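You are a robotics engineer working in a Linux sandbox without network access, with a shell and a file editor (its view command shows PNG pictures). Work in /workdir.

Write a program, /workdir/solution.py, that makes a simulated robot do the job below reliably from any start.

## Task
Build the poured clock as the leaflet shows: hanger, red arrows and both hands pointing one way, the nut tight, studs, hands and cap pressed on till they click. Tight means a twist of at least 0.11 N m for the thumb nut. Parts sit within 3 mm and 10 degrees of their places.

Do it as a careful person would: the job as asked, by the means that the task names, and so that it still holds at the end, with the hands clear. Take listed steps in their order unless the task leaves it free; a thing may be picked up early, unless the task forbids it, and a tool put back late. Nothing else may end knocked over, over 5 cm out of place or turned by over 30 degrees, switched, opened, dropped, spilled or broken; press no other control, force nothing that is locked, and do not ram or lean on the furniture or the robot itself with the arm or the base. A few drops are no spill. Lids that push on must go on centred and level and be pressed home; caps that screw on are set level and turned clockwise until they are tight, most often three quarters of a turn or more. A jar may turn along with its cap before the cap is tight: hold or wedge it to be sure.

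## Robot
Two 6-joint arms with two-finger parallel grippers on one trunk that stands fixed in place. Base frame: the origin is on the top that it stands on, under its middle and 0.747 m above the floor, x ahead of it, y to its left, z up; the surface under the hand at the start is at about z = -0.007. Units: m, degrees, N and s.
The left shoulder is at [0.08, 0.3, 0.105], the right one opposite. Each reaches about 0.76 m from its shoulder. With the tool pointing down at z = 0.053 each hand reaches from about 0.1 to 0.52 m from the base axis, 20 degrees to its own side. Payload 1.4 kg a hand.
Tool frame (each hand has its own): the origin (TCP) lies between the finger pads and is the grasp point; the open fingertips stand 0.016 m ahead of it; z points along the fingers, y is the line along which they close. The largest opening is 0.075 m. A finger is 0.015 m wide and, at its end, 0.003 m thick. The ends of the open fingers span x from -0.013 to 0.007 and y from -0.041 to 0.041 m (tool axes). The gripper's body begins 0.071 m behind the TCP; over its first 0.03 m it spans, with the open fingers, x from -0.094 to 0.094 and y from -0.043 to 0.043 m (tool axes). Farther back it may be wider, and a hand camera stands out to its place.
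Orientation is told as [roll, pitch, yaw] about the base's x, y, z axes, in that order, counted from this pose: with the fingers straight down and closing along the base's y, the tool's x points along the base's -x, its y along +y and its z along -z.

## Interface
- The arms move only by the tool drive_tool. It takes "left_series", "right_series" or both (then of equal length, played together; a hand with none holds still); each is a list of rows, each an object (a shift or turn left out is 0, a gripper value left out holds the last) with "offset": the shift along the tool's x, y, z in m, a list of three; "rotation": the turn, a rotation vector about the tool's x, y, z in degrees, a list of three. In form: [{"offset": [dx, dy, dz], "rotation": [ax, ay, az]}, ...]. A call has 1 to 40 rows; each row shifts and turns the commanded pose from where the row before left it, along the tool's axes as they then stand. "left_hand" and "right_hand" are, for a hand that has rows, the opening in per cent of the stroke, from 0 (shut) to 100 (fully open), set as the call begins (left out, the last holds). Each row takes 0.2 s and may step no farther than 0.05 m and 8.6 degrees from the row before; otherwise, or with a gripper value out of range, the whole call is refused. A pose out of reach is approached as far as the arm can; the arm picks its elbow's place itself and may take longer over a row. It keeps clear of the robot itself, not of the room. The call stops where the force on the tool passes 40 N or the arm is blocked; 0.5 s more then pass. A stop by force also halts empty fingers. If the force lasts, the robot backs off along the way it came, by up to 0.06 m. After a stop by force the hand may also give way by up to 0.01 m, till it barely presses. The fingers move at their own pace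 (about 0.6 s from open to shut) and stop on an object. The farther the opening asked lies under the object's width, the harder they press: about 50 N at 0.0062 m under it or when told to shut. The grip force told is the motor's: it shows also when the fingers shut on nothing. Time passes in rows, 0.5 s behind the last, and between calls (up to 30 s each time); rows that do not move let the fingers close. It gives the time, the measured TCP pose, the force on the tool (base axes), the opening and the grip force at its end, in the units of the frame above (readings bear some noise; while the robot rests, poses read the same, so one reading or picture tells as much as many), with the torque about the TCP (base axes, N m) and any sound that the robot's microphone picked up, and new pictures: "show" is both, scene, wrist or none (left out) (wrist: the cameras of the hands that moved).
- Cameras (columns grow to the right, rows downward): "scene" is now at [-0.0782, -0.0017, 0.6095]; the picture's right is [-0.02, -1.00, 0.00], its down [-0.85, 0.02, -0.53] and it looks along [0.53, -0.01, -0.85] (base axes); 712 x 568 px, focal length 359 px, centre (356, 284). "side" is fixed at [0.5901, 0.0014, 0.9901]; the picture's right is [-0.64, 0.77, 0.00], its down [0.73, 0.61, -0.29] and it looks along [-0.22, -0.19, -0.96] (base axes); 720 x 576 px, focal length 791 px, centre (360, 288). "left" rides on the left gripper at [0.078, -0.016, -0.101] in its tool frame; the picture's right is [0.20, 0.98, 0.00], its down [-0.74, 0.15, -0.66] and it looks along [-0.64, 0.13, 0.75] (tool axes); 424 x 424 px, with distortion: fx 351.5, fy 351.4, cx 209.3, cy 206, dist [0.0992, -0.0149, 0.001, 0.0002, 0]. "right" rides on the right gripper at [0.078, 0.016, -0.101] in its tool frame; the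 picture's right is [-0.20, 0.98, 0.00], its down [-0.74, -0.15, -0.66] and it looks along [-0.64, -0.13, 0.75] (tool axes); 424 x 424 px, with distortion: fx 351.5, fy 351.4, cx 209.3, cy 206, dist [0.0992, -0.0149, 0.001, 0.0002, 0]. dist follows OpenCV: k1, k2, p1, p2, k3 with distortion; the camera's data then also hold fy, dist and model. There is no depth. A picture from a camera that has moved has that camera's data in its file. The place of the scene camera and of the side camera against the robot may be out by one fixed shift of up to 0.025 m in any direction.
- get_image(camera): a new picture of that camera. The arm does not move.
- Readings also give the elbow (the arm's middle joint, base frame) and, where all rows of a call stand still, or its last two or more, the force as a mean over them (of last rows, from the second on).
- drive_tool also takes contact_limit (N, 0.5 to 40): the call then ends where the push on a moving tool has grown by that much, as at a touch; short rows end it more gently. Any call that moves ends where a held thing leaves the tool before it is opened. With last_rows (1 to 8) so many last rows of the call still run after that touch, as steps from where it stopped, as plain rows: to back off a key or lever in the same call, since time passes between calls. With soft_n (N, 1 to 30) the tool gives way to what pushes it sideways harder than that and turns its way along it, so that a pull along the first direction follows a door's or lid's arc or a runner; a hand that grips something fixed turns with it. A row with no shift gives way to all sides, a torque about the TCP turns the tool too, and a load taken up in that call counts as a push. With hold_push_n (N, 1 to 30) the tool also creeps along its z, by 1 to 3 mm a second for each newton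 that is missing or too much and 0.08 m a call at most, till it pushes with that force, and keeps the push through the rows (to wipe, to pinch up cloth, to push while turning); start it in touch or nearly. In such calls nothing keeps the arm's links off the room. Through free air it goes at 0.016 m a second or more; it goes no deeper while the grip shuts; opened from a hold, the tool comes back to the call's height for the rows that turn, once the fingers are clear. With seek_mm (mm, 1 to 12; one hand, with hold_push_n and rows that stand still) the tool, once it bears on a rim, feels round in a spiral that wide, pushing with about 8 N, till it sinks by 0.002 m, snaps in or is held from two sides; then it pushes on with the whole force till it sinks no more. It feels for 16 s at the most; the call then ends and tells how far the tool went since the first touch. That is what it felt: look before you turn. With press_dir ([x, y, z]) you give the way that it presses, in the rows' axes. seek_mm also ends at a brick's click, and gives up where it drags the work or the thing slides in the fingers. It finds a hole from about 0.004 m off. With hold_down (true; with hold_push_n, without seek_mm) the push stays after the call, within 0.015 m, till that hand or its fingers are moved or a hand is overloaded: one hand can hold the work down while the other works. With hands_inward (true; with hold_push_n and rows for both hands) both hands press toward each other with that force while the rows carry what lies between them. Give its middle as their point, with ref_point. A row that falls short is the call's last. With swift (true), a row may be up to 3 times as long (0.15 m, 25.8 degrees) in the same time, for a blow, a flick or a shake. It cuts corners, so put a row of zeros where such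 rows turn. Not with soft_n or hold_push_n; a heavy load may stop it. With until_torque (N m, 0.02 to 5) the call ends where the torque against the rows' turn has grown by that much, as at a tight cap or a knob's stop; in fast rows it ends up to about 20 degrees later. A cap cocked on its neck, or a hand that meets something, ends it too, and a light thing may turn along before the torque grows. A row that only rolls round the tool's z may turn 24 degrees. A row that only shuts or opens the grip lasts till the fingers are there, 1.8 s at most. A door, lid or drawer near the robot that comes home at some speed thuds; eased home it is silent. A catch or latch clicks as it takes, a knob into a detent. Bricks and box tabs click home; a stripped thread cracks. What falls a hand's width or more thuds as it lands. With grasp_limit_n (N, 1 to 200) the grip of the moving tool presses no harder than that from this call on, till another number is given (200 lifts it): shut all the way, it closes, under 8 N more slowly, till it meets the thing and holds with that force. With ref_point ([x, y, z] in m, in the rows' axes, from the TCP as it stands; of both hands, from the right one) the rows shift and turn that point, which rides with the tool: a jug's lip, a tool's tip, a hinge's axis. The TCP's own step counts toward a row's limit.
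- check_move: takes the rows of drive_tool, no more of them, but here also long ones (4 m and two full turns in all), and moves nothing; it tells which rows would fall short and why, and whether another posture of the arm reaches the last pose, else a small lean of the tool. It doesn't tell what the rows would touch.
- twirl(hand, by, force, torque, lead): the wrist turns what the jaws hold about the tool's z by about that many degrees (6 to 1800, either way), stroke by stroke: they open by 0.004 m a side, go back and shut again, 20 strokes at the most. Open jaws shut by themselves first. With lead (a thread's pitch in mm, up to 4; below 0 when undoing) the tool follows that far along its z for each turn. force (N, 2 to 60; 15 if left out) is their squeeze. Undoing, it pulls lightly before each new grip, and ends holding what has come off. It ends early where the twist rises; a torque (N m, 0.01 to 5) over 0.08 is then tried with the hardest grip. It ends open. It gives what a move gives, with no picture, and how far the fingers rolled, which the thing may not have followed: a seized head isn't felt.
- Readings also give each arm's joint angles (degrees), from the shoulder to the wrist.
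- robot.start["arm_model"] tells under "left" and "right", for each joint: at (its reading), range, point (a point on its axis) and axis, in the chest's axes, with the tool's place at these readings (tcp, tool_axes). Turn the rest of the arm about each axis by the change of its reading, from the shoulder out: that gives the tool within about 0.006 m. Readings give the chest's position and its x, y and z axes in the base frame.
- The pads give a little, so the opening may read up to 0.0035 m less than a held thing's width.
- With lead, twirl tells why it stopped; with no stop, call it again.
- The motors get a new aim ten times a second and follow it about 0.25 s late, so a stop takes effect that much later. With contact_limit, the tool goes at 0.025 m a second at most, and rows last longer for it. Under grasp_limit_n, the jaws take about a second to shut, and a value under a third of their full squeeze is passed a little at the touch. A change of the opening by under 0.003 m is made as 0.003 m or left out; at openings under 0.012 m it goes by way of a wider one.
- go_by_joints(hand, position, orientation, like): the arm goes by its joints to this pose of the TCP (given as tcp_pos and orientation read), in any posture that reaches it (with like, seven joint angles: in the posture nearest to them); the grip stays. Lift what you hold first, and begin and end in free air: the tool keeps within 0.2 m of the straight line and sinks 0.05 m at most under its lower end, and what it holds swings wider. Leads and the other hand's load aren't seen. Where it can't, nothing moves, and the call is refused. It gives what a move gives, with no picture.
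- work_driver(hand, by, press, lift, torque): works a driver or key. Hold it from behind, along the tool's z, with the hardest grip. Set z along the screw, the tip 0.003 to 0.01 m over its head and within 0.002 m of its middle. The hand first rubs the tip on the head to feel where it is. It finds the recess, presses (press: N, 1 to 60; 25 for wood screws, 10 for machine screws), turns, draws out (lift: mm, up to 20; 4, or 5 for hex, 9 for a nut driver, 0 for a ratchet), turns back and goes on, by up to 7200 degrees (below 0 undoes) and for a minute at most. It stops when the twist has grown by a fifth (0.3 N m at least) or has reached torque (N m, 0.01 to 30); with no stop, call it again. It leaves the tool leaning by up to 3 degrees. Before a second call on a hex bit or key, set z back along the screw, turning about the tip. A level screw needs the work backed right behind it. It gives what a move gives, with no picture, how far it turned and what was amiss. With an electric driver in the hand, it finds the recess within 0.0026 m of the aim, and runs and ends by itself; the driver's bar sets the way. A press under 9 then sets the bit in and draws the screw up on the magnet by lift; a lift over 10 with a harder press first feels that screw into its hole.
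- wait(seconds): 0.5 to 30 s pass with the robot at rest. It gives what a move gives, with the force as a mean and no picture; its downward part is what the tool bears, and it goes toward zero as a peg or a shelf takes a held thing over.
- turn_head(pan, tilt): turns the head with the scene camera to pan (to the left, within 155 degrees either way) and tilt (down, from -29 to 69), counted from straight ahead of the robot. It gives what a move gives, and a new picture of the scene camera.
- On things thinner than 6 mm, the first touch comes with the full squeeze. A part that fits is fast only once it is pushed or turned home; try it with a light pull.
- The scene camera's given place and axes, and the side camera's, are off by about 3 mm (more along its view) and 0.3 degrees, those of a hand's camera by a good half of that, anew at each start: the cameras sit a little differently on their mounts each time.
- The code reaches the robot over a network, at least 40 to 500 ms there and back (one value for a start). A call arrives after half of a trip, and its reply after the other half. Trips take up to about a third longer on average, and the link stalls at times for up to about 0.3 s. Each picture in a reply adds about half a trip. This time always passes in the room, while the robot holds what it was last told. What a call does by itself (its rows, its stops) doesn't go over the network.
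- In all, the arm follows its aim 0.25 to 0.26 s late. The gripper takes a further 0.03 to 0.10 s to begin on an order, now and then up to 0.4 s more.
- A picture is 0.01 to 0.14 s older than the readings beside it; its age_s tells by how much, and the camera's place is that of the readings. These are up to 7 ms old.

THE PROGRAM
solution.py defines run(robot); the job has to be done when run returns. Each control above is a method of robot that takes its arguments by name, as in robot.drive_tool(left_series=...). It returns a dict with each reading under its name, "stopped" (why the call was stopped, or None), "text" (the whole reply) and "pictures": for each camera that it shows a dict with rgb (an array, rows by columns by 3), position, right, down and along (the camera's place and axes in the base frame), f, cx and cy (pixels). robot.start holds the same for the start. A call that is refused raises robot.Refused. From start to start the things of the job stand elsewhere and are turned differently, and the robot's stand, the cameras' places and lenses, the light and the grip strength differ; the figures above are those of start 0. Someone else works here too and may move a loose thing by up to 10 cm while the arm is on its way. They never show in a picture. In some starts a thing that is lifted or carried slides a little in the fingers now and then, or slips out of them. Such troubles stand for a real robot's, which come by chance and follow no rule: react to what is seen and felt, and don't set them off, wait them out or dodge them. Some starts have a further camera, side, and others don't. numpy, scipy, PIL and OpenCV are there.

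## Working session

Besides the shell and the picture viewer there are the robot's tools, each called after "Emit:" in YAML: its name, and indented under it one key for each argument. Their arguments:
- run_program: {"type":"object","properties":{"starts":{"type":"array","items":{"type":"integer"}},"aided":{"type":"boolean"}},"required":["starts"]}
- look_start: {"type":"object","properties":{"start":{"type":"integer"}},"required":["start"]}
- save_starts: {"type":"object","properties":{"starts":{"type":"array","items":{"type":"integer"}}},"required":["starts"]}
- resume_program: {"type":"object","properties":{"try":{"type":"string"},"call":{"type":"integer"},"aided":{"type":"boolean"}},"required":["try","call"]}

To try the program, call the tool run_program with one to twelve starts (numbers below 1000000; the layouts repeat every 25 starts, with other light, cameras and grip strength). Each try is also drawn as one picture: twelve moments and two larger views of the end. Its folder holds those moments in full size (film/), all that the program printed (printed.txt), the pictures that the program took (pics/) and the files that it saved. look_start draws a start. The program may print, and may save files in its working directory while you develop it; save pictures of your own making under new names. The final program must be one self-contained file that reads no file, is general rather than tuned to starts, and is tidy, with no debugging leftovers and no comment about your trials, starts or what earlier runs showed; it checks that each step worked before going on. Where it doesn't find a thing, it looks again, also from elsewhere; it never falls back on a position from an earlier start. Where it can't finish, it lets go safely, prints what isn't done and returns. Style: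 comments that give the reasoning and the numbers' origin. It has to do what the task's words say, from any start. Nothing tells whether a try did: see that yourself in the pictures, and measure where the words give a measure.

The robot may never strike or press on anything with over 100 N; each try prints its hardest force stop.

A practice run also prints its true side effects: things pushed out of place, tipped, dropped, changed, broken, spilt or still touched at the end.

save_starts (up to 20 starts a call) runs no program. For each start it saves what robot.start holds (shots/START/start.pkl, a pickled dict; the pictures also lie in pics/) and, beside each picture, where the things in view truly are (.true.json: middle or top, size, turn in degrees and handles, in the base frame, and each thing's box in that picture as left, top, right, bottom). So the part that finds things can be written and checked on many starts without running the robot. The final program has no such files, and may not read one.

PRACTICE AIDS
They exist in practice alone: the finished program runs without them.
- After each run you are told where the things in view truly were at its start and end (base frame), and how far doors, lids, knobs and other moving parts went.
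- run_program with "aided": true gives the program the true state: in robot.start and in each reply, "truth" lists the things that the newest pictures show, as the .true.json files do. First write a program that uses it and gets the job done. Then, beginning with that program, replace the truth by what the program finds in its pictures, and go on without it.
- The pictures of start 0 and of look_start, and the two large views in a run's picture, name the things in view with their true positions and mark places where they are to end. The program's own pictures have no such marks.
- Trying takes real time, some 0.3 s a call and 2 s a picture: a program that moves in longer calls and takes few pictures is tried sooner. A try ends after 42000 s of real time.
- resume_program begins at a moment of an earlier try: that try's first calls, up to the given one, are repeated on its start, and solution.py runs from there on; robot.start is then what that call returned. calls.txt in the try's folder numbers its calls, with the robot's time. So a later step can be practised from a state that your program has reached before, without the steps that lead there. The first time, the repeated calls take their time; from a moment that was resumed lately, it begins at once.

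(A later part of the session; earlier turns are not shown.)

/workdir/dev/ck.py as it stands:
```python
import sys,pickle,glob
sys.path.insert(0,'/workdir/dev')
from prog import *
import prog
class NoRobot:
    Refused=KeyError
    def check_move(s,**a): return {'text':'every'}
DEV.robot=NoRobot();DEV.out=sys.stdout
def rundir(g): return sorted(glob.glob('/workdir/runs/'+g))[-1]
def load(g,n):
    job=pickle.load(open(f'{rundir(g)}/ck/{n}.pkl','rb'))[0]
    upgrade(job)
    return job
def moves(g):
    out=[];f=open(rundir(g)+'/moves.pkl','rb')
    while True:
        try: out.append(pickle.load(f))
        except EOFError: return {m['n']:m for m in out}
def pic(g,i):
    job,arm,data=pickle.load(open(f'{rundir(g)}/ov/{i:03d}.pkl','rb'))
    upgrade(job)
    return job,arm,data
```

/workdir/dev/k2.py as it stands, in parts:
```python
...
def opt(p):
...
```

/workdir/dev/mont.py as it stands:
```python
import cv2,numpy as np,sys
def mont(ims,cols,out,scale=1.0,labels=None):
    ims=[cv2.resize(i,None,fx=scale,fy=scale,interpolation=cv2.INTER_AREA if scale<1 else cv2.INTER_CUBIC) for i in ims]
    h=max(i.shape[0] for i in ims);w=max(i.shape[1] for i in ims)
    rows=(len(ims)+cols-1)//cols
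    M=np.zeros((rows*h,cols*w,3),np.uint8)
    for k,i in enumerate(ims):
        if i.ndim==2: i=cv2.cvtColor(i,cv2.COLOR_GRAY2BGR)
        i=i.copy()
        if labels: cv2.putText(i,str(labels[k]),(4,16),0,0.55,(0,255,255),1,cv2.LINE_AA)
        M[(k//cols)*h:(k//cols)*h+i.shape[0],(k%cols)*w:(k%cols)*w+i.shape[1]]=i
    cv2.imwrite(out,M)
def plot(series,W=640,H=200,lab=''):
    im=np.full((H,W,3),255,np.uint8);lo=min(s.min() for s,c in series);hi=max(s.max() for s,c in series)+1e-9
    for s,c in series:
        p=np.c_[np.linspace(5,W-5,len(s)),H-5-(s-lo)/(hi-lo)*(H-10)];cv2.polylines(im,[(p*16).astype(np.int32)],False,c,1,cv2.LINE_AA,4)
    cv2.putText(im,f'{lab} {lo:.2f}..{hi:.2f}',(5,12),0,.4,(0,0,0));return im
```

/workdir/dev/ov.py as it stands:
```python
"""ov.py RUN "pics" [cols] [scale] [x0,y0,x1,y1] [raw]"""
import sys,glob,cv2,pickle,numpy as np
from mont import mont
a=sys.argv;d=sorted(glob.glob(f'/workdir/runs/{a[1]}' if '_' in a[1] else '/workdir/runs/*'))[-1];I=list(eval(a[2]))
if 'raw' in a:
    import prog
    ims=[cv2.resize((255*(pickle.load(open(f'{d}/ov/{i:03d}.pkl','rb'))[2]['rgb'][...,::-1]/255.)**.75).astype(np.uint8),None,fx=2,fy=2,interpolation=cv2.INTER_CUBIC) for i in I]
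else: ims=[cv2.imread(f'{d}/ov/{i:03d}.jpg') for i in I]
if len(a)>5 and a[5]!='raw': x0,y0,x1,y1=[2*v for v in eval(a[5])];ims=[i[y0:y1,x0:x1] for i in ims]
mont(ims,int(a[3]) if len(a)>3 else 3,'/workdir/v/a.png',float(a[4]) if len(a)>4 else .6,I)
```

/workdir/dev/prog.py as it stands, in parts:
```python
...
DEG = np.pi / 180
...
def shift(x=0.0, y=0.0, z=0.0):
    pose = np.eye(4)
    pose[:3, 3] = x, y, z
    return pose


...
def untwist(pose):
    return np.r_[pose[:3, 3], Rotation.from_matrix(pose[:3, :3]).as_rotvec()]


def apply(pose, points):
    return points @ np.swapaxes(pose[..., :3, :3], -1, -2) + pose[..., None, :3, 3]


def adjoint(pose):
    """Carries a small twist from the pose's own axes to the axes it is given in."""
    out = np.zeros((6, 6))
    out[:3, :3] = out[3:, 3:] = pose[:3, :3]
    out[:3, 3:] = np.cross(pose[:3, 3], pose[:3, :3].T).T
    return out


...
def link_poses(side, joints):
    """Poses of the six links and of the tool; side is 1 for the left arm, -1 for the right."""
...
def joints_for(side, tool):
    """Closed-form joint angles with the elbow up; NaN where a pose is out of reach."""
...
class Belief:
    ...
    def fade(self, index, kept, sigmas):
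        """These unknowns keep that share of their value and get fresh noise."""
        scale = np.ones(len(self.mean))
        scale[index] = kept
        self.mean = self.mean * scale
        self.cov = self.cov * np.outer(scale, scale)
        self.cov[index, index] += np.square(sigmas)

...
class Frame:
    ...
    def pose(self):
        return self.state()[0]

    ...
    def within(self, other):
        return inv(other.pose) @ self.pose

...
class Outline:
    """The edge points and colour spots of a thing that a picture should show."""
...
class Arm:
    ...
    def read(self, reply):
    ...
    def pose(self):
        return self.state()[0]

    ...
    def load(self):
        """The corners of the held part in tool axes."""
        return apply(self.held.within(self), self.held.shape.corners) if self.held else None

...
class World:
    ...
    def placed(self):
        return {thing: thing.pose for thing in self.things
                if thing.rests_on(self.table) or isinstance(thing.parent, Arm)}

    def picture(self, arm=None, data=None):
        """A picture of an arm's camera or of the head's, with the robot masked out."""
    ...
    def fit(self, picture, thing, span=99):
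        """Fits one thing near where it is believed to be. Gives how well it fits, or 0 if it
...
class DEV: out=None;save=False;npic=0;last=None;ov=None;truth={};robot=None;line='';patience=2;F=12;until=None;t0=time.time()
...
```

View /workdir/v/a.png

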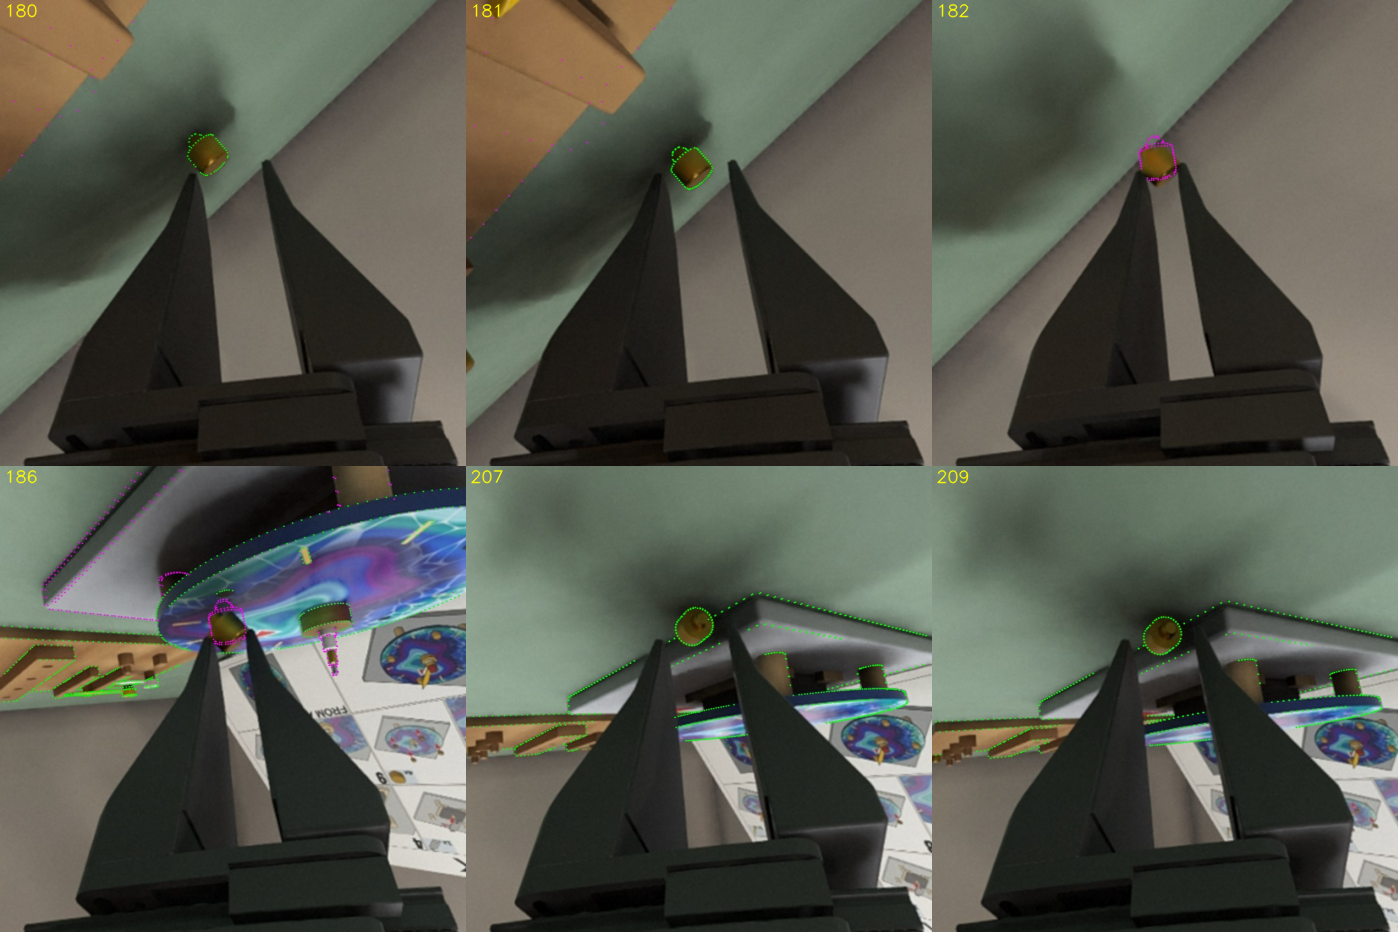

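```bash
cd /workdir/runs; for r in 04[1-8]_*; do awk -v r=$r '/^plan (stud|cap|hour|minute|thumb)/{p=$0; t=0; for(i=1;i<=NF;i++) if($i=="tip") t=$(i+1)} /in hand/{h=$0} /^   p[0-9]+:/{pl=$0} /op [0-9]/{for(i=1;i<=NF;i++) if($i=="op") op=$(i+1)} /TRUE/{if(h!="" && t>0){print r, substr(p,1,48), h, "op",op; print "     ", $0; t=0}; h=""}' $r/log.txt; done | sed 's/  */ /g' | cut -c1-200; cd ../dev; ./G '048_start15' '' 'plan stud' p hol | tr '\n' ' ' | sed 's/p[0-9]*: //g; s/hold//g; s/plan [^=]*stations//g; s/ real [0-9]*s//g; s/in hand \[[^]]*\]//g; s/\[[^]]*\]//g; s/  */ /g' | cut -c1-4500
```

```text
048_start14 plan stud right lean 24 way 35 tip 4 cost 5.0 pi in hand [-0.55 -1.39 0.43 -7.82 1.26 -0.11] op 10.7
 TRUE stud [ 126. -247. 25.] z [17. 34.] yaw -54.0 tilt 10 | est [ 125.7 -251.7 24.8] yaw 0.3 tilt 7.8
048_start15 plan stud right lean 44 way 31 tip 8 cost 13.2 p in hand [ 4.57 2.97 1.73 19.24 -23.26 -0.16] op 12.3
 TRUE stud [ 752. -439. 41.] z [34. 48.] yaw -51.0 tilt 2 | est [ 755.8 -435.6 38.9] yaw 0.4 tilt 30.9
p5:(261 .96 m1) (252 .67 m0.9) (246 .59 m0.8) (265 .58 m0.6) p6:(476 .92 m0.9) p7:(109 .97 m2.2) p8:(213 .93 m1) p9:(467 .95 m1.8) p12:(354 .89 m1.5) p14:(102 .95 m1.2) p15:(22 .86 m1.6) p17:(350 .97 m1.1) p25:(97 .94 m0.8) p29:(24 .83 m1.1) p30:(149 .93 m1.1) route arch 1 crowding 19.7 rows 5.6 route arch 1 crowding 101.6 rows 3.5 route arch 1 crowding 19.4 rows 6.7 route arch 1 crowding 343.2 rows 11.9 route arch 1 crowding 0.2 rows 12.7 p37:(129 .90 m1.6) p41:(350 .96 m1.5) route arch 1 crowding 2.2 rows 13.7 route arch 1 crowding 238.8 rows 29 route arch 1 crowding 2.2 rows 12.8 route arch 1 crowding 139.3 rows 10 p44:(150 .85 m0.5) p46:(253 .96 m2.2) route arch 1 crowding 0.1 rows 12.4 route arch 1 crowding 101.7 rows 3.5 route arch 1 crowding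 19.4 rows 6.7 route arch 1 crowding 329.2 rows 12 route arch 1 crowding 0.2 rows 12.6 p56:(123 .92 m1.2) p60:(347 .98 m1.2) route arch 1 crowding 2.2 rows 13.7 route arch 1 crowding 238.9 rows 29 route arch 1 crowding 2 rows 14.5 route arch 1 crowding 139.3 rows 10 p63:(141 .84 m0.6) p64:(235 .95 m1.2) p67:(218 .78 m1.9) (219 .83 m1.7) == surveyed call 257 p69:(341 .88 m1.4) p70:(243 .89 m0.9) p71:(172 .83 m1.5) p72:(179 .86 m0.8) p73:(257 .92 m1.7) == held movement call 271 p74:(199 .93 m0.8) p75:(204 .88 m1) p76:(201 .90 m0.7) ~ p77:(182 .89 m0.6) p78:(181 .88 m0.9) p79:(237 .94 m0.6) == put movement call 284 p80:(46 .83 m2.8) p81:!(34 .65 m1.1) (34 .71 m0.4) p82:!(30 .53 m1) !(30 .70 m0.3) p83:!(31 .58 m1.2) !(32 .69 m0.4) p84:!(33 .61 m0.8) !(33 .58 m0.4) p85:!(34 .62 m0.7) !(34 .62 m0.3) p86:(46 .87 m1.1) == held hanger call 299 p87:(224 .98 m2) p88:(202 .96 m0.8) p89:(220 .97 m1.5) p90:(230 .99 m0.5) p91:(245 .97 m0.9) p92:(258 .87 m0.9) p93:(255 .87 m1) p94:(205 .97 m1.2) == put hanger call 316 == held rubber washer call 327 p100:(252 .94 m0.8) p101:(244 .93 m1) p102:(248 .93 m1.3) p103:(256 .95 m0.7) p104:(261 .96 m0.8) p105:(255 .95 m0.7) p106:(258 .95 m0.5) p107:(253 .92 m0.8) p108:(295 .96 m0.5) == put rubber washer call 346 p113:(90 .74 m0.4) (93 .76 m0.6) == held dial call 360 p115:(162 .90 m0.9) p116:(267 .84 m2.8) p117:(140 .88 m0.5) p118:(232 .80 m1.5) (230 .82 m0.7) p119:(144 .82 m0.4) (146 .75 m0.2) p120:(235 .80 m0.9) (235 .81 m0.9) p121:(136 .86 m0.2) p122:(190 .78 m0.9) (190 .77 m0.9) p123:(132 .86 m0.3) p124:(161 .74 m0.5) (161 .71 m0.5) p125:(136 .88 m0.3) p126:(134 .75 m1.2) (135 .74 m0.8) p127:!(51 .47 m1) !(52 .54 m1) == put dial call 382 spin 3.6 == held steel washer call 391 p132:!(29 .55 m1.8) p133:(18 .78 m2.2) p134:!(17 .65 m1.2) p139:!(43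 .49 m0.9) (43 .84 m1.2)* == put steel washer call 408 == held thumb nut call 419 p145:!(21 .52 m0.8) p152:!(21 .33 m0.6) == put thumb nut call 436 p153:!(48 .58 m1) !(48 .60 m1.8) stroke 0 0 height 6 drift 3.4 p154:!(31 .61 m0.9) (31 .81 m2.1) p155:!(31 .55 m0.7) p156:!(34 .53 m2.8) !(34 .59 m2) stroke 240 0 height 5.5 drift 2.3 p157:!(31 .42 m2.1) !(31 .68 m1.7) p158:!(32 .44 m2.7) !(32 .62 m1.9) stroke 480 0 height 4.8 drift 1.3 p159:!(29 .48 m1.3) p160:!(32 .44 m2.4) !(32 .66 m1.7) stroke 720 0 height 4.4 drift 1.1 p161:!(30 .40 m1.6) p162:!(30 .40 m2.2) p163:!(32 .47 m2.7) !(31 .58 m1.8) stroke 960 0 height 4.5 drift 0.9 p164:!(32 .41 m1.9) !(32 .62 m1.5) p165:!(34 .47 m2.5) (33 .73 m2) stroke 1200 0 height 3.8 drift 0.4 p166:!(30 .37 m1.2) !(30 .43 m0.3) p167:!(35 .49 m1.9) !(35 .69 m1.4) stroke 1440 0 height 2.9 drift -0.1 p168:!(32 .75 m2.8) (32 .84 m1.2) p169:!(34 .29 m0.5) !(34 .29 m0.6) stroke 1680 0 height 2.3 drift 0.3 p170:!(30 .37 m1.9) !(30 .33 m0.3) p171:!(32 .44 m2.2) !(32 .62 m1.6) stroke 1920 0 height 1.5 drift 0.2 p172:!(29 .31 m0.4) p173:!(32 .41 m2.6) !(31 .61 m1.9) stroke 2160 0 height 0.8 drift -0.4 p174:!(29 .38 m2) p175:!(30 .37 m0.7) p176:!(30 .43 m1.6) !(30 .57 m1.7) stroke 2260 1 height 0.6 drift 0.2 p177:!(24 .33 m0.5) p178:!(29 .52 m2.3) stroke 2360 2 height 0.5 drift 1.6 
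```

```bash
cd /workdir/dev; ls ../runs/048_start15; ./E ov.py 048_start15 "[124,126,127,196,200,202]" 3 0.55; ./G '048_start15' 'held dial' 'held steel' ctp dia,hol,mov | cut -c1-170 | head -40
```

```text
calls.txt
ck
film
film.png
log.txt
moves.pkl
ov
pics
printed.txt
solution.py
== held dial call 360 real 330s
c361 r 15r at [401.4 -211.3 97.1] lag [-0.2 -0.9 1.5] F [-0 -1 2] op 4.6
p115:hold(162 .90 m0.9) dial(140 .65 m0.9) dial(133 .68 m0.8)
p116:hold(267 .84 m2.8) move(114 .82 m1.4) move(112 .75 m1.7) dial(99 .91 m1.3)
c364 r 3r at [399.6 -210.5 82.2] lag [0.3 0.8 2.4] F [0 -1 0] op 4.6
p117:dial(144 .70 m1.6) dial(135 .77 m1.8) hold(140 .88 m0.5)
p118:hold(232 .80 m1.5) hold(230 .82 m0.7) move(99 .74 m1.6) move(101 .70 m1.6) dial(97 .88 m0.8)
c367 r 2r at [402.1 -210 84.5] lag [0.4 0.7 3.7] F [-0 0 -1] op 4.6
p119:hold(144 .82 m0.4) hold(146 .75 m0.2) dial(142 .72 m0.4) dial(137 .72 m1.9)
p120:hold(235 .80 m0.9) hold(235 .81 m0.9) move(105 .84 m1.2) move(105 .73 m1.2) dial(97 .89 m0.7)
c370 r 5r at [399.6 -209.6 74.3] lag [0.5 0.5 1.1] F [-0 -0 0] op 4.6
p121:hold(136 .86 m0.2) dial(133 .71 m0.3) dial(142 .73 m0.5)
p122:hold(190 .78 m0.9) hold(190 .77 m0.9) dial(102 .88 m0.6) move(87 .77 m2.3) move(86 .70 m2.2) [-1.9 0.1 29.4]
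c373 r 5r at [399.6 -209.9 63.5] lag [0.8 0.7 1.5] F [0 0 0] op 4.6
p123:hold(132 .86 m0.3) dial(132 .72 m0.6) dial(137 .71 m0.3)
p124:hold(161 .74 m0.5) hold(161 .71 m0.5) dial(97 .90 m0.6) move(83 .82 m2.6) move(88 .84 m2.1) [-1.8 0.1 18.6]
c376 r 4r at [400.5 -209.1 55.9] lag [0.9 0.1 1.8] F [1 -1 -0] op 4.6
p125:hold(136 .88 m0.3) dial(134 .69 m0.5) dial(133 .72 m0.3)
p126:hold(134 .75 m1.2) hold(135 .74 m0.8) dial(95 .85 m0.5) move!(56 .61 m0.8) move(55 .71 m0.5) [0.2 0.2 11.1]
c379 r 3r at [401.3 -209.9 55.8] lag [1.1 -0.5 3.1] F [-1 0 -1] op 28.7 
c380 r 8r at [372.8 -234.2 55.6] lag [-1 -0.6 1] F [1 0 -1] op 28.7
c381 r 8r at [374.2 -234.1 111.3] lag [0.3 0.1 2.1] F [-0 1 -0] op 28.7
p127:dial(254 .93 m1.9) hold!(51 .47 m1) hold!(52 .54 m1) move(44 .86 m1.1)
dial [446 -169 34] yaw -128 tilt 0 | est [449.4 -167 32.1] yaw -127.9 tilt 0.2
== put dial call 382 real 370s
spin 3.6
dial [446 -169 34] yaw -128 tilt 0 | est [449.4 -167 32.1] yaw -127.9 tilt 0.2
plan steel washer right lean 24 way 3 tip 0 cost 1.2 pick 0.3 1 stations
c383 r 15r at [562.4 -404.9 59.6] lag [1.9 0 -3] F [-2 0 -0] op 38.5 
p128:
c385 r 3r at [562.1 -404.4 38.2] lag [1.8 -1 -4.8] F [1 1 1] op 30.4 
p129:
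c387 r 2r at [562.9 -404.5 26.5] lag [1.2 -1.6 -3.5] F [-2 0 -0] op 30.4
p130:
c389 r 3r at [563.9 -406.3 27.6] lag [1.2 -1.1 -0.5] F [-2 -0 -0] op 17.5 {'grasp_limit_n': 200, 'right_hand': 0}
c390 r 6r at [564.6 -407.5 58.6] lag [0.4 -0.2 4.8] F [-2 1 -2] op 17.5
p131:
in hand [0.76 0.22 0.73 0.19 0.11 0.18]
steel washer [563 -407 50] yaw -124 tilt 0 | est [567.2 -406.2 48] yaw -38.6 tilt 0.2
== held steel washer call 391 real 380s
```

View /workdir/v/a.png

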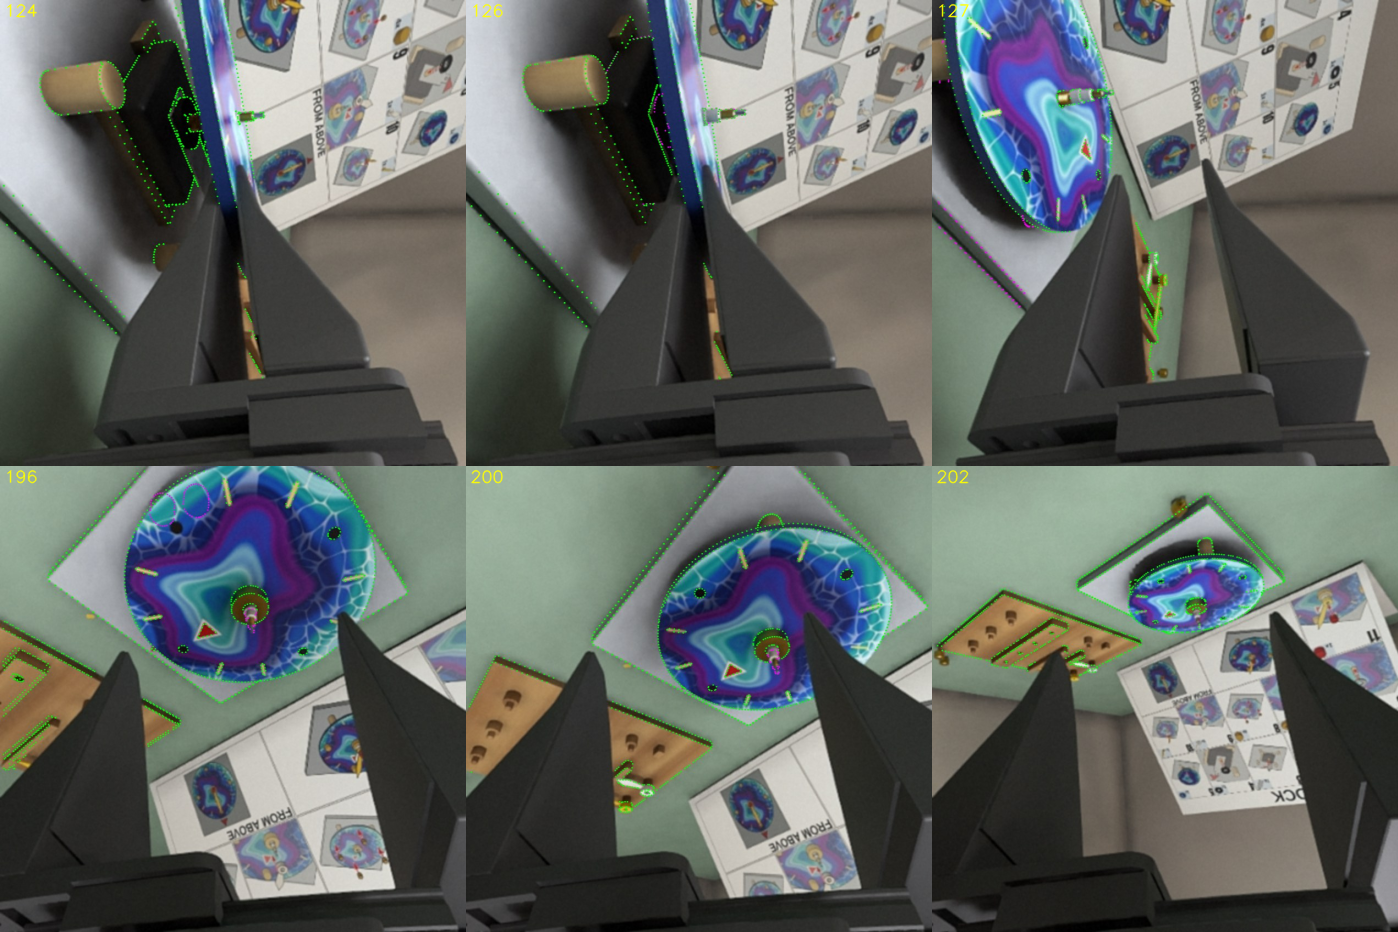

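```bash
cd /workdir/dev; grep -n "def holder_shape" -A16 ../src/b_shapes.py; ./E <<'X'
import cv2,numpy as np,glob,re
def get(r,i,x0,y0,w=300):
    im=cv2.imread(f'/workdir/runs/{r}/ov/{i:03d}.jpg')[y0:y0+w,x0:x0+w];return cv2.resize(im,(450,450))
cv2.imwrite('/workdir/v/a.png',np.hstack([get('048_start15',124,0,540),get('048_start15',200,200,50),get('048_start15',79,0,0,848)]))
X
```

```text
104:def holder_shape():
105-    shape = Shape(4).prism(box(-85, 85, -75, 100), 0, 11.7).arrow(11.8, 80.4, 97.1, 12, 0.5)
106-    bracket = [(34.7, -34.7), (34.7, 34.7), (14.1, 34.7), (14.1, 28.8),
107-               (28.8, 28.8), (28.8, -28.8), (14.1, -28.8), (14.1, -34.7)]
108-    for sx in (-1, 1):
109-        shape.mark(np.multiply(bracket, [sx, 1]), 18.2)
110-        bars = [box(sx * 28.8, sx * 34.7, -34.7, 34.7)]
111-        for sy in (-1, 1):
112-            shape.prism(circle(13.7, sx * 46.1, sy * 46.1), 12, 33)
113-            bars.append(box(sx * 14.1, sx * 28.8, sy * 28.8, sy * 34.7))
114-        for bar in bars:
115-            shape.solid(np.r_[at_height(bar, 12), at_height(bar, 18.2)])
116-    plate = np.r_[grid((-73, 73), (-63, -25, 12, 50, 88)), grid((-30, 30), (-63, 88)), [[0, 62]]]
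117-    around = np.r_[grid((-99, 99), (-55, 12, 80)), grid((-65, 0, 65), (-89, 114))]
118-    return shape.colour(GREY, plate, 12).colour(GREY, around, 12, -0.7)
119-
120-
```

View /workdir/v/a.png

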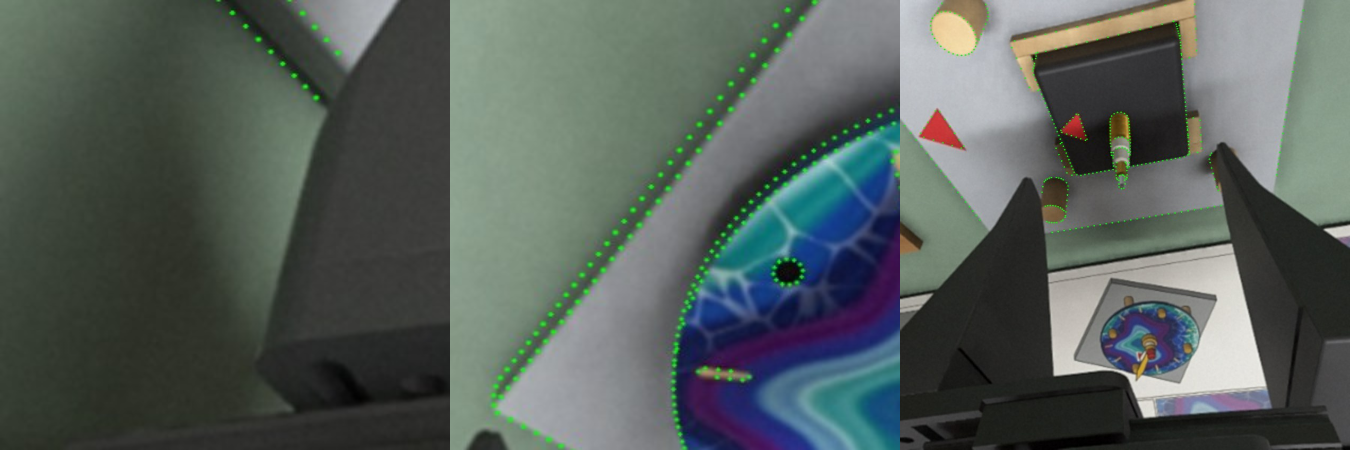

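```bash
cd /workdir/dev; ./E <<'X'
import json,glob,collections
d=collections.defaultdict(list)
for s in range(25):
    seen={}
    for f in glob.glob(f'/workdir/shots/{s}/pics/*.true.json'):
        j=json.load(open(f)); j=j if isinstance(j,list) else j.get('things',j)
        for o in j:
            if 'holder' in o['name'] : seen[o['name']]=tuple(o['size'])
    for k,v in seen.items(): d[k,v].append(s)
for k,v in d.items(): print(k,v)
X
./E <<'X'
from ck import *
from prog import *
for i in (79,108,127,153,183,196,207):
    import pickle
    w=pic('048_start15',i)[0]
    k=w.kit
    print(i,untwist(k['movement'].within(k['holder']))*[1,1,1,57,57,57],untwist(k['holder'].pose)*[1,1,1,57,57,57],w.table.pose[2,3].round(1))
X
```

```text
('clock holder', (0.17, 0.175, 0.033)) [0, 1, 2, 3, 4, 5, 6, 7, 8, 9, 10, 11, 12, 13, 14, 15, 16, 17, 18, 19, 20, 21, 22, 23, 24]
79 [-0.    0.   12.    0.   -0.   -0.16] [ 448.92 -166.34   -2.93   -0.16   -0.09 -130.55] -2.7
108 [ 0.1   0.01 12.15 -0.18 -0.05 -0.08] [ 449.29 -166.25   -3.12   -0.21   -0.03 -130.64] -2.8
127 [ 0.12  0.04 12.08 -0.19 -0.1  -0.1 ] [ 449.52 -166.07   -3.41   -0.19   -0.03 -130.68] -3.1
153 [ 0.11  0.04 12.08 -0.2  -0.1  -0.1 ] [ 448.93 -167.09   -3.51   -0.2    -0.02 -130.13] -3.2
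183 [-0.38  0.59 12.09 -0.2  -0.08 -0.41] [ 449.25 -166.91   -3.53   -0.2     0.01 -130.11] -3.3
196 [ 0.81  1.51 12.1  -0.2  -0.08 -0.68] [ 449.36 -166.8    -3.53   -0.21    0.   -130.01] -3.3
207 [ 0.36 -0.26 12.1  -0.18 -0.08 -0.42] [ 450.09 -166.94   -3.71   -0.24   -0.03 -130.81] -3.4
```

```bash
cd /workdir/dev; cat k1.py; echo; cat k2.py; cat ck.py; grep -n "^def fine_fit" -A48 ../src/d_vision.py
```

```text
from ck import *
import sys
DEV.out=None
for run in sys.argv[1:]:
    out=[];seen=[];n=len(glob.glob(rundir(run)+'/ov/*.pkl'));fin=pic(run,n)[0]
    for i in range(8,n+1):
        job,arm,data=pic(run,i)
        if arm is None or arm.held or any(s==arm.side and abs(q-arm.joints).max()<4*DEG for s,q in seen): continue
        if norm(apply(inv(arm.reading),np.array([data['position']])*1e3)[0]-[78,-16*arm.side,-101])>1.3: continue
        P=job.picture(arm,data);mean,cov=job.belief.mean,job.belief.cov
        for name in('holder','board'):
            t=job.kit[name];job.belief.mean,job.belief.cov=mean,cov.copy()
            if not t.parent or len(Outline(P,t,job.placed()).edges)<150: continue
            if norm(untwist(inv(t.pose)@fin.kit[name].pose)[:3])>20: continue
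            t.loosen(doubt(3,3,1.5,1.5))
            if job.fit(P,t)<1.0: continue
            pose,sl=t.seen_from(P.camera);C=sl@job.belief.cov@sl.T
            a=fin.arms[arm.side<0];a.joints,a.pattern,a.known=arm.joints,arm.pattern,{};fin.belief.mean[a.play]=0
            pred,S=fin.kit[name].seen_from(a.camera);r=untwist(inv(pred)@pose)+S@fin.belief.mean
            ft=fin.kit[name]
            out.append(dict(i=i,side=arm.side,q=arm.joints,tau=arm.pattern[1],name=name,C=C,r=r-S[:,ft.index]@fin.belief.mean[ft.index],Jq=S[:,a.play],Jf=S[:,a.foot],Jc=S[:,a.camera.index],Jt=S[:,ft.index],Jz=S[:,fin.table.index[2]],pose=ft.pose,slack=arm.slack))
            seen.append((arm.side,arm.joints))
    pickle.dump(out,open(f'/tmp/k_{run}.pkl','wb'));print(run,len(out),end='; ',flush=True)

from ck import *
from scipy.linalg import block_diag,cho_factor,cho_solve
from scipy.optimize import minimize
R=[]
for f in sorted(glob.glob('/tmp/k_*.pkl')):
    D=pickle.load(open(f,'rb'));n=len(D);cat=lambda k:np.concatenate([d[k] for d in D]);rep=lambda v:np.repeat(np.array(v),6,0)
    side=rep([d['side'] for d in D]);same=side[:,None]==side;nm=rep([d['name']=='board' for d in D]);pi=rep([d['i'] for d in D])
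    q=rep([d['q'] for d in D]);tau=rep([d['tau'] for d in D]);Jq=cat('Jq');Jt=cat('Jt')*doubt(20,.1,.1,3);Jz=cat('Jz')*4
    Jl=[];Ja=[]
    for d in D:
        L=link_poses(d['side'],d['q']);A=-adjoint(inv(d['pose']))
        Jl.append(np.concatenate([A@adjoint(l)[:,:3] for l in L[:5]],1));Ja.append(np.concatenate([A@adjoint(l)[:,3:] for l in [shift(60,300*d['side'],0)]+L[:6]],1))
    Jl,Ja=np.concatenate(Jl),np.concatenate(Ja);o=lambda J:J@J.T;Jc=cat('Jc');sl=rep([d['slack'] for d in D])
    R.append(dict(r=cat('r'),K0=o(Jt)*(nm[:,None]==nm)+np.outer(Jz,Jz)+o(Jc*doubt(.3,.5,.1,.1))*same,C=block_diag(*[d['C'] for d in D]),foot=o(cat('Jf'))*same,link=o(Jl)*same,axis=o(Ja)*same,
      JJ=[np.outer(Jq[:,k],Jq[:,k])*same*DEG**2 for k in range(6)],dq=[q[:,k,None]-q[:,k] for k in range(6)],tau=tau,pic=pi[:,None]==pi,sl=sl,s=q-DEG*np.array([0,20,90,60,0,0])))
    R[-1]['r']=R[-1]['r'];R[-1]['cam']=o(Jc*doubt(1,2.1,.16,.16))*same
def nll(p):
    t=0
    for d in R:
        K=d['K0']+d['cam']+p['C']**2*d['C']+p['foot']**2*d['foot']+p.get('link',0)**2*d['link']+p.get('axis',0)**2*d['axis']
        gp=p['gp']**2*np.exp(-sum(x**2 for x in d['dq'])/2/p['gl']**2) if 'gp' in p else 0
        for k in range(6):
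            o=lambda v:np.outer(v,v);T=d['tau'][:,k]
            c=p['off']**2+gp+(p['sagA' if k<2 else 'sagB' if k<3 else 'sagC'])**2*o(T)+p['play']**2*d['pic']
            for h in(1,2,3,5): 
                if f'h{h}' in p: c=c+p[f'h{h}']**2*np.cos(h*d['dq'][k])
            if 'bl' in p: c=c+p['bl']**2*o(np.tanh(T/(.5 if k<3 else .1)))
            if 'sl' in p: c=c+p['sl']**2*o(d['sl'][:,k])
            K=K+d['JJ'][k]*c
        f=cho_factor(K);t+=.5*d['r']@cho_solve(f,d['r'])+np.log(np.diag(f[0])).sum()
    return t
def opt(p):
    best=nll(p)
    for f in(1.6,1.25):
        for k in p:
            for g in(f,1/f):
                for _ in range(4):
                    v=nll({**p,k:p[k]*g})
                    if v>best-.05: break
                    best,p=v,{**p,k:p[k]*g}
    print(round(best,1),{k:round(v,2) for k,v in p.items()},flush=True);return p
p=dict(C=1,foot=3,off=2.5,sagA=.15,sagB=.5,sagC=.7,play=.15,h1=.6);print(nll(p))
p=opt(p);opt({**p,'h2':.2,'h3':.1,'h5':.05,'link':.5,'axis':.1,'bl':.1,'sl':.05,'gp':.1,'gl':.6})
import sys,pickle,glob
sys.path.insert(0,'/workdir/dev')
from prog import *
import prog
class NoRobot:
    Refused=KeyError
    def check_move(s,**a): return {'text':'every'}
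DEV.robot=NoRobot();DEV.out=sys.stdout
def rundir(g): return sorted(glob.glob('/workdir/runs/'+g))[-1]
def load(g,n):
    job=pickle.load(open(f'{rundir(g)}/ck/{n}.pkl','rb'))[0]
    upgrade(job)
    return job
def moves(g):
    out=[];f=open(rundir(g)+'/moves.pkl','rb')
    while True:
        try: out.append(pickle.load(f))
        except EOFError: return {m['n']:m for m in out}
def pic(g,i):
    job,arm,data=pickle.load(open(f'{rundir(g)}/ov/{i:03d}.pkl','rb'))
    upgrade(job)
    return job,arm,data
246:def fine_fit(outline, prior):
247-    """Pulls the outline onto the picture's edges, as an iterated Kalman update from the mean
248-    prior. Gives the share of the points that then lie on an edge."""
249-    picture, thing, belief = outline.picture, outline.thing, outline.thing.belief
250-    for reach in (4, 3, 2, 1.5):
251-        pose, slopes = thing.seen_from(picture.camera)
252-        pixels, normals, flow = outline.trace(pose)
253-        offsets, strength = picture.nearest_edges(pixels, normals, reach)
254-        found = pixels + offsets[:, None] * normals
255-        strength = strength * (picture.along_edge(found, normals, 0) >= 0)
256-        rows = np.einsum("nk,nkj->nj", normals, flow)
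257-        misses = offsets + rows @ slopes @ (belief.mean - prior)
258-        # Blur makes a thing look 0.3 pixels bigger or smaller; that is not taken for distance.
259-        swell = ((pixels - pixels.mean(0)) * normals).sum(1)
260-        swell *= 0.3 / (swell.std() + abs(swell.mean()) + 1e-6)
261-        left = offsets
262-        for _ in range(3):
263-            # Edges are found within 0.4 pixels, but only some 60 of them err independently.
264-            weights = strength / (1 + (left / (0.25 * reach)) ** 2) / (1 + len(rows) / 60) / 0.16
265-            system = np.c_[swell, rows, misses] * np.sqrt(weights)[:, None]
266-            small = np.linalg.qr(np.r_[system, np.eye(1, 8), np.zeros((7, 8))], mode="r")[1:7, 1:]
267-            change = belief.gain(small[:, :6] @ slopes) @ small[:, 6]
268-            left = misses - rows @ slopes @ change
269-        belief.mean = prior + change
270-    belief.mean = prior
271-    belief.update(small[:, :6] @ slopes, small[:, 6])
272-    return np.mean((abs(left) < 0.8) & (strength > 0))
```

```bash
cd /workdir/dev; python - <<'X'
s=open('k1.py').read()
s=s.replace("        if norm(apply(inv(arm.reading),np.array([data['position']])*1e3)[0]-[78,-16*arm.side,-101])>1.3: continue\n","        cp=apply(inv(arm.reading),np.array([data['position']])*1e3)[0];CP.append((arm.side,*cp))\n")
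s=s.replace("out=[];seen=[]","CP=[];out=[];seen=[]").replace("slack=arm.slack","slack=arm.slack,cp=cp")
s=s.replace("print(run,len(out),end='; ',flush=True)","CP=np.array(CP);dv=np.concatenate([norm(CP[CP[:,0]==s,1:]-np.median(CP[CP[:,0]==s,1:],0),axis=1) for s in set(CP[:,0])]);print(run,len(out),np.percentile(dv,[50,80,95,100]),flush=True)")
open('k1.py','w').write(s)
X
rm -f /tmp/k_*; (timeout 560 ./E k1.py 048_start0 048_start11 048_start15 043_start12  > /tmp/a1 2>&1 &  timeout 560 ./E k1.py 048_start10 048_start14 047_start7 > /tmp/a2 2>&1 ; wait); tail -5 /tmp/a1 /tmp/a2; ls -d ../runs/04*
```

```text
../runs/041_start1
../runs/041_start13
../runs/041_start19
../runs/041_start22
../runs/042_start19
../runs/043_start1
../runs/043_start13
../runs/043_start18
../runs/043_start22
../runs/044_start1
../runs/045_start1
../runs/046_start22
../runs/047_start0
../runs/047_start10
../runs/047_start11
../runs/047_start3
../runs/047_start4
../runs/047_start7
../runs/048_start0
../runs/048_start10
../runs/048_start11
../runs/048_start14
../runs/048_start15
../runs/048_start20tail: option used in invalid context -- 5
```

```bash
cd /workdir/dev; cat /tmp/a1 /tmp/a2 | cut -c1-150| grep -v "^ "; (timeout 400 ./E k1.py 043_start13 043_start18 043_start22  > /tmp/a1 2>&1 &  timeout 400 ./E k1.py 047_start3 047_start4 043_start1 048_start20 > /tmp/a2 2>&1 ; wait);  cat /tmp/a1 /tmp/a2 | cut -c1-150| grep -v "^ "
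```

```text
048_start0 25 [0.26 0.41 0.83 1.09]
048_start11 24 [0.26 0.4  0.6  1.63]
048_start15 38 [0.28 0.41 0.74 1.46]
Traceback (most recent call last):
IndexError: list index out of range
048_start10 23 [0.32 0.45 0.54 1.44]
048_start14 23 [0.28 0.38 0.59 1.41]
047_start7 25 [0.26 0.42 0.96 1.68]
043_start13 21 [0.26 0.36 0.48 1.09]
043_start18 28 [0.27 0.42 0.54 1.17]
043_start22 30 [0.24 0.4  0.59 1.48]
047_start3 24 [0.31 0.44 0.55 1.32]
047_start4 25 [0.3  0.37 0.57 1.85]
043_start1 14 [0.29 0.43 0.94 1.81]
048_start20 23 [0.27 0.43 0.88 1.87]
```

```bash
cd /workdir/dev; time OMP_NUM_THREADS=1 timeout 560 ./E k2.py; grep -n "get_image" ../runs/048_start0/calls.txt | head -2 | cut -c1-300
```

```text
-3823.4916746640315
-4110.2 {'C': 0.78, 'foot': 2.34, 'off': 1.56, 'sagA': 0.04, 'sagB': 0.04, 'sagC': 0.11, 'play': 0.09, 'h1': 0.15}
-4293.8 {'C': 0.61, 'foot': 2.93, 'off': 0.58, 'sagA': 0.03, 'sagB': 0.02, 'sagC': 0.04, 'play': 0.04, 'h1': 0.02, 'h2': 0.02, 'h3': 0.05, 'h5': 0.0, 'link': 0.51, 'axis': 0.01, 'bl': 0.16, 'sl': 0.05, 'gp': 0.05, 'gl': 0.38}
3:3 3.6 s get_image
6:6 7.5 s get_image
real	0m12.527s
user	0m12.128s
sys	0m0.231s
```

```bash
cd /workdir/dev; cat > k3.py <<'X'
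exec(open('/workdir/dev/k2.py').read().split('def nll')[0].replace("R.append(dict(","R.append(dict(Jq=Jq*DEG,side=side,"))
def feats(p,d,k):
    T=d['tau'][:,k];g=np.tanh(T/p['T0' if k<3 else 'T1']);return T,g,d['sl'][:,k]*(1-abs(g)),d['sl'][:,k]*abs(g)
def nll(p,show=False):
    t=0;A=np.eye(30)/.5**2;b=np.zeros(30)
    for d in R:
        K=d['K0']+d['cam']*p['cam']**2+p['C']**2*d['C']+p['foot']**2*d['foot']+p.get('link',0)**2*d['link']+p.get('axis',0)**2*d['axis']
        gp=p['gp']**2*np.exp(-sum(x**2 for x in d['dq'])/2/p['gl']**2) if 'gp' in p else 0
        H=[]
        for k in range(6):
            o=lambda v:np.outer(v,v);T,g,s0,s1=feats(p,d,k);w='A' if k<3 else 'B'
            c=p[f'off{k}']**2+gp+p['sag'+w]**2*o(T)+p['play'+w]**2*d['pic']+p['bl'+w]**2*o(g)+p['sl'+w]**2*o(s0)+p['fr'+w]**2*d['pic']*o(1-abs(g))
            for h in(1,2,3,5): 
                if f'h{h}' in p: c=c+p[f'h{h}']**2*np.cos(h*d['dq'][k])
            K=K+d['JJ'][k]*c;H+=[d['Jq'][:,k]*v for v in(1,T,g,s0,s1)]
        H=np.array(H).T;f=cho_factor(K);z=cho_solve(f,np.c_[d['r'],H]);t+=.5*d['r']@z[:,0]+np.log(np.diag(f[0])).sum();A+=H.T@z[:,1:];b+=H.T@z[:,0]
    m=np.linalg.solve(A,b)
    if show: print(np.c_[m.reshape(6,5),np.sqrt(np.diag(inv(A))).reshape(6,5)].round(3))
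    return t-.5*b@m+.5*np.linalg.slogdet(A*.25)[1]
exec('def opt'+open('/workdir/dev/k2.py').read().split('def opt')[1].split('p=dict(C=1')[0])
np.set_printoptions(precision=3)
p=dict(C=.6,cam=1,foot=3,**{f'off{k}':.7 for k in range(6)},sagA=.03,sagB=.05,playA=.04,playB=.04,blA=.15,blB=.15,slA=.05,slB=.05,frA=.05,frB=.05,T0=.5,T1=.1,h1=.05,h2=.05,h3=.05,link=.5,axis=.05,gp=.05,gl=.4)
p=opt(p);p=opt(p);nll(p,1)
X
time OMP_NUM_THREADS=1 timeout 560 ./E k3.py
```

```text
-4480.2 {'C': 0.75, 'cam': 0.8, 'foot': 2.93, 'off0': 0.43, 'off1': 0.11, 'off2': 0.17, 'off3': 0.67, 'off4': 0.67, 'off5': 1.07, 'sagA': 0.0, 'sagB': 0.03, 'playA': 0.02, 'playB': 0.0, 'blA': 0.08, 'blB': 0.02, 'slA': 0.0, 'slB': 0.0, 'frA': 0.05, 'frB': 0.01, 'T0': 0.5, 'T1': 0.26, 'h1': 0.01, 'h2': 0.02, 'h3': 0.04, 'link': 0.5, 'axis': 0.01, 'gp': 0.05, 'gl': 0.5}
-4613.5 {'C': 0.75, 'cam': 0.8, 'foot': 4.69, 'off0': 0.67, 'off1': 0.04, 'off2': 0.35, 'off3': 2.73, 'off4': 1.71, 'off5': 2.73, 'sagA': 0.0, 'sagB': 0.03, 'playA': 0.02, 'playB': 0.0, 'blA': 0.05, 'blB': 0.01, 'slA': 0.0, 'slB': 0.0, 'frA': 0.05, 'frB': 0.01, 'T0': 0.5, 'T1': 0.16, 'h1': 0.01, 'h2': 0.02, 'h3': 0.03, 'link': 0.5, 'axis': 0.0, 'gp': 0.05, 'gl': 0.5}
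[[-0.188  0.     0.    -0.111  0.     0.208  0.5    0.5    0.006  0.5  ]
 [-0.115  0.044  0.254  0.059 -0.017  0.139  0.004  0.113  0.488  0.005]
 [ 0.231 -0.047  0.231 -0.    -0.004  0.368  0.033  0.368  0.5    0.005]
 [-0.327  0.223  0.19  -0.014 -0.015  0.373  0.051  0.085  0.044  0.006]
 [-0.007 -0.271  0.2   -0.012 -0.054  0.288  0.363  0.088  0.006  0.04 ]
 [-0.026  0.029  0.18  -0.013  0.237  0.371  0.498  0.426  0.006  0.402]]
real	0m25.114s
user	0m24.446s
sys	0m0.519s
```

```bash
cd /workdir/dev; cat > k4.py <<'X'
from ck import *
import sys
DEV.out=None
run=sys.argv[1];n=len(glob.glob(rundir(run)+'/ov/*.pkl'));prev=None;ref=None
for i in range(int(sys.argv[2]),int(sys.argv[3])):
    job,arm,data=pic(run,i)
    if arm is None: continue
    P=job.picture(arm,data)
    sizes={nm:len(Outline(P,job.kit[nm],job.placed()).edges) for nm in('holder','board','dial') if job.kit[nm].parent is not arm}
    nm=max(sizes,key=sizes.get);t=job.kit[nm]
    if sizes[nm]<120: continue
    job.belief.fade(arm.play,0,DEG*np.array([.4,.08,.08,.08,.05,.05]))
    if job.fit(P,t)<.95: continue
    rel=inv(t.pose)@arm.pose
    big=prev is None or prev[2]!=nm or abs(arm.joints-prev[0]).max()>12*DEG
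    if big: ref=t.pose;print()
    q=joints_for(arm.side,shift(*-job.belief.mean[arm.foot])@ref@rel)
    if big: print(i,nm,'slack',arm.slack[0].round(1),end=': ')
    else: print(f'({(arm.joints[0]-prev[0][0])/DEG:.2f} {(q[0]-prev[1][0])/DEG:.2f})',end='')
    prev=arm.joints,q,nm
X
./E k4.py 048_start14 50 190 2>&1 | sed 's/0\././g' | cut -c1-260
```

```text
50 board slack .3: (-.25 .02)
52 holder slack 1.0: (-.17 .11)(-.18 -.04)(-.07 -.20)(.02 .09)(.02 -.04)(.02 .04)(-.03 -.03)
60 holder slack .5: 
61 board slack -1.0: (.04 -.02)(-.03 -.02)(.21 .05)
65 holder slack 1.0: (-.08 .00)(-.01 -.01)(.07 .08)(-.05 .01)(-.01 -.01)(-.02 .03)
72 holder slack .4: 
73 dial slack 1.0: (.91 .87)(2.57 2.54)
87 dial slack -1.0: (.55 .23)(.25 .21)(2.08 2.12)
103 dial slack -.3: 
104 dial slack 1.0: 
105 dial slack 1.0: (.91 .82)(2.22 2.12)
111 holder slack 1.0: (.09 .02)(.70 .81)(.21 .12)
124 dial slack 1.0: 
125 dial slack -1.0: 
126 board slack -1.0: (-.31 -.58)(-.19 -.07)(.29 .12)
130 dial slack 1.0: (.07 .10)(.03 .04)(-.06 -.00)(.03 .01)
135 dial slack .4: 
136 board slack -1.0: (.33 .09)(-.10 .01)(.24 .30)
140 dial slack 1.0: (-.15 .03)(-.21 -.15)(-.00 .02)(-.27 -.27)(.03 -.00)(-.09 -.05)(.08 .01)(-.01 -.03)
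150 dial slack .1: 
152 dial slack -1.0: (-.57 -.51)(.12 -.21)(.10 -.08)(.14 .15)(-.19 -.17)(.07 .04)(-.08 -.02)(-.04 -.09)(.16 .11)(-.09 -.05)(.08 .01)(-.29 -.29)(.31 .24)(-.05 -.03)(-.03 -.06)(-.37 -.26)(.35 .11)(-.22 -.24)(.41 .43)(-.17 -.11)(.12 .22)
174 board slack -1.0: (-.10 -.39)
179 dial slack 1.0: (.19 .21)(.37 .35)(.30 .16)
```

```bash
cd /workdir/dev; python - <<'X'
s=open('k3.py').read()
s=s.replace('"R.append(dict(Jq=Jq*DEG,side=side,")','"Jo=np.concatenate([-adjoint(inv(d[\'pose\']))@adjoint(link_poses(d[\'side\'],d[\'q\'])[6]) for d in D]);R.append(dict(tt=o(Jo[:,:3])*same,tr=o(Jo[:,3:]*DEG)*same,fz=o(cat(\'Jf\')[:,2:])*same,Jq=Jq*DEG,side=side,")')
s=s.replace("K=d['K0']+","K=d['tt']*p['tt']**2+d['tr']*p['tr']**2+d['fz']*p['fz']**2+d['K0']*p['K0']**2+").replace("p.get('axis',0)**2","(DEG*p['axis'])**2")
s=s[:s.index("p=dict(C=.6")]+'''p=dict(C=.75,cam=.8,foot=2,fz=2,K0=1,tt=1,tr=.5,off0=.6,off1=.3,off2=.3,off3=2.5,off4=2,off5=2.5,sagA=.003,sagB=.03,playA=.02,playB=.02,blA=.05,blB=.03,slA=.01,slB=.01,frA=.05,frB=.02,T0=.5,T1=.16,h1=.02,h2=.02,h3=.03,link=.5,axis=.1,gp=.05,gl=.5)
p=opt(p);p=opt(p);p=opt(p);nll(p,1)
'''
open('k3.py','w').write(s)
X
time OMP_NUM_THREADS=1 timeout 560 ./E k3.py | tail -7
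```

```text
-4771.4 {'C': 0.75, 'cam': 0.31, 'foot': 4.1, 'fz': 0.49, 'K0': 0.03, 'tt': 1.25, 'tr': 0.02, 'off0': 0.48, 'off1': 0.05, 'off2': 0.31, 'off3': 2.5, 'off4': 2, 'off5': 2.5, 'sagA': 0.0, 'sagB': 0.04, 'playA': 0.02, 'playB': 0.01, 'blA': 0.03, 'blB': 0.02, 'slA': 0.0, 'slB': 0.0, 'frA': 0.06, 'frB': 0.01, 'T0': 0.5, 'T1': 0.15, 'h1': 0.07, 'h2': 0.03, 'h3': 0.03, 'link': 0.4, 'axis': 0.26, 'gp': 0.05, 'gl': 0.5}
[[-0.077  0.     0.    -0.111  0.     0.129  0.5    0.5    0.006  0.5  ]
 [-0.092  0.046  0.241  0.055 -0.019  0.141  0.005  0.11   0.488  0.004]
 [ 0.195 -0.037  0.195 -0.    -0.005  0.367  0.032  0.367  0.5    0.004]
 [-0.344  0.19   0.211 -0.023 -0.015  0.359  0.052  0.086  0.043  0.005]
 [-0.014 -0.18   0.19  -0.011 -0.057  0.317  0.359  0.085  0.007  0.039]
 [-0.001  0.025  0.163 -0.011  0.26   0.356  0.498  0.432  0.006  0.403]]
real	0m31.564s
user	0m31.065s
sys	0m0.475s
```

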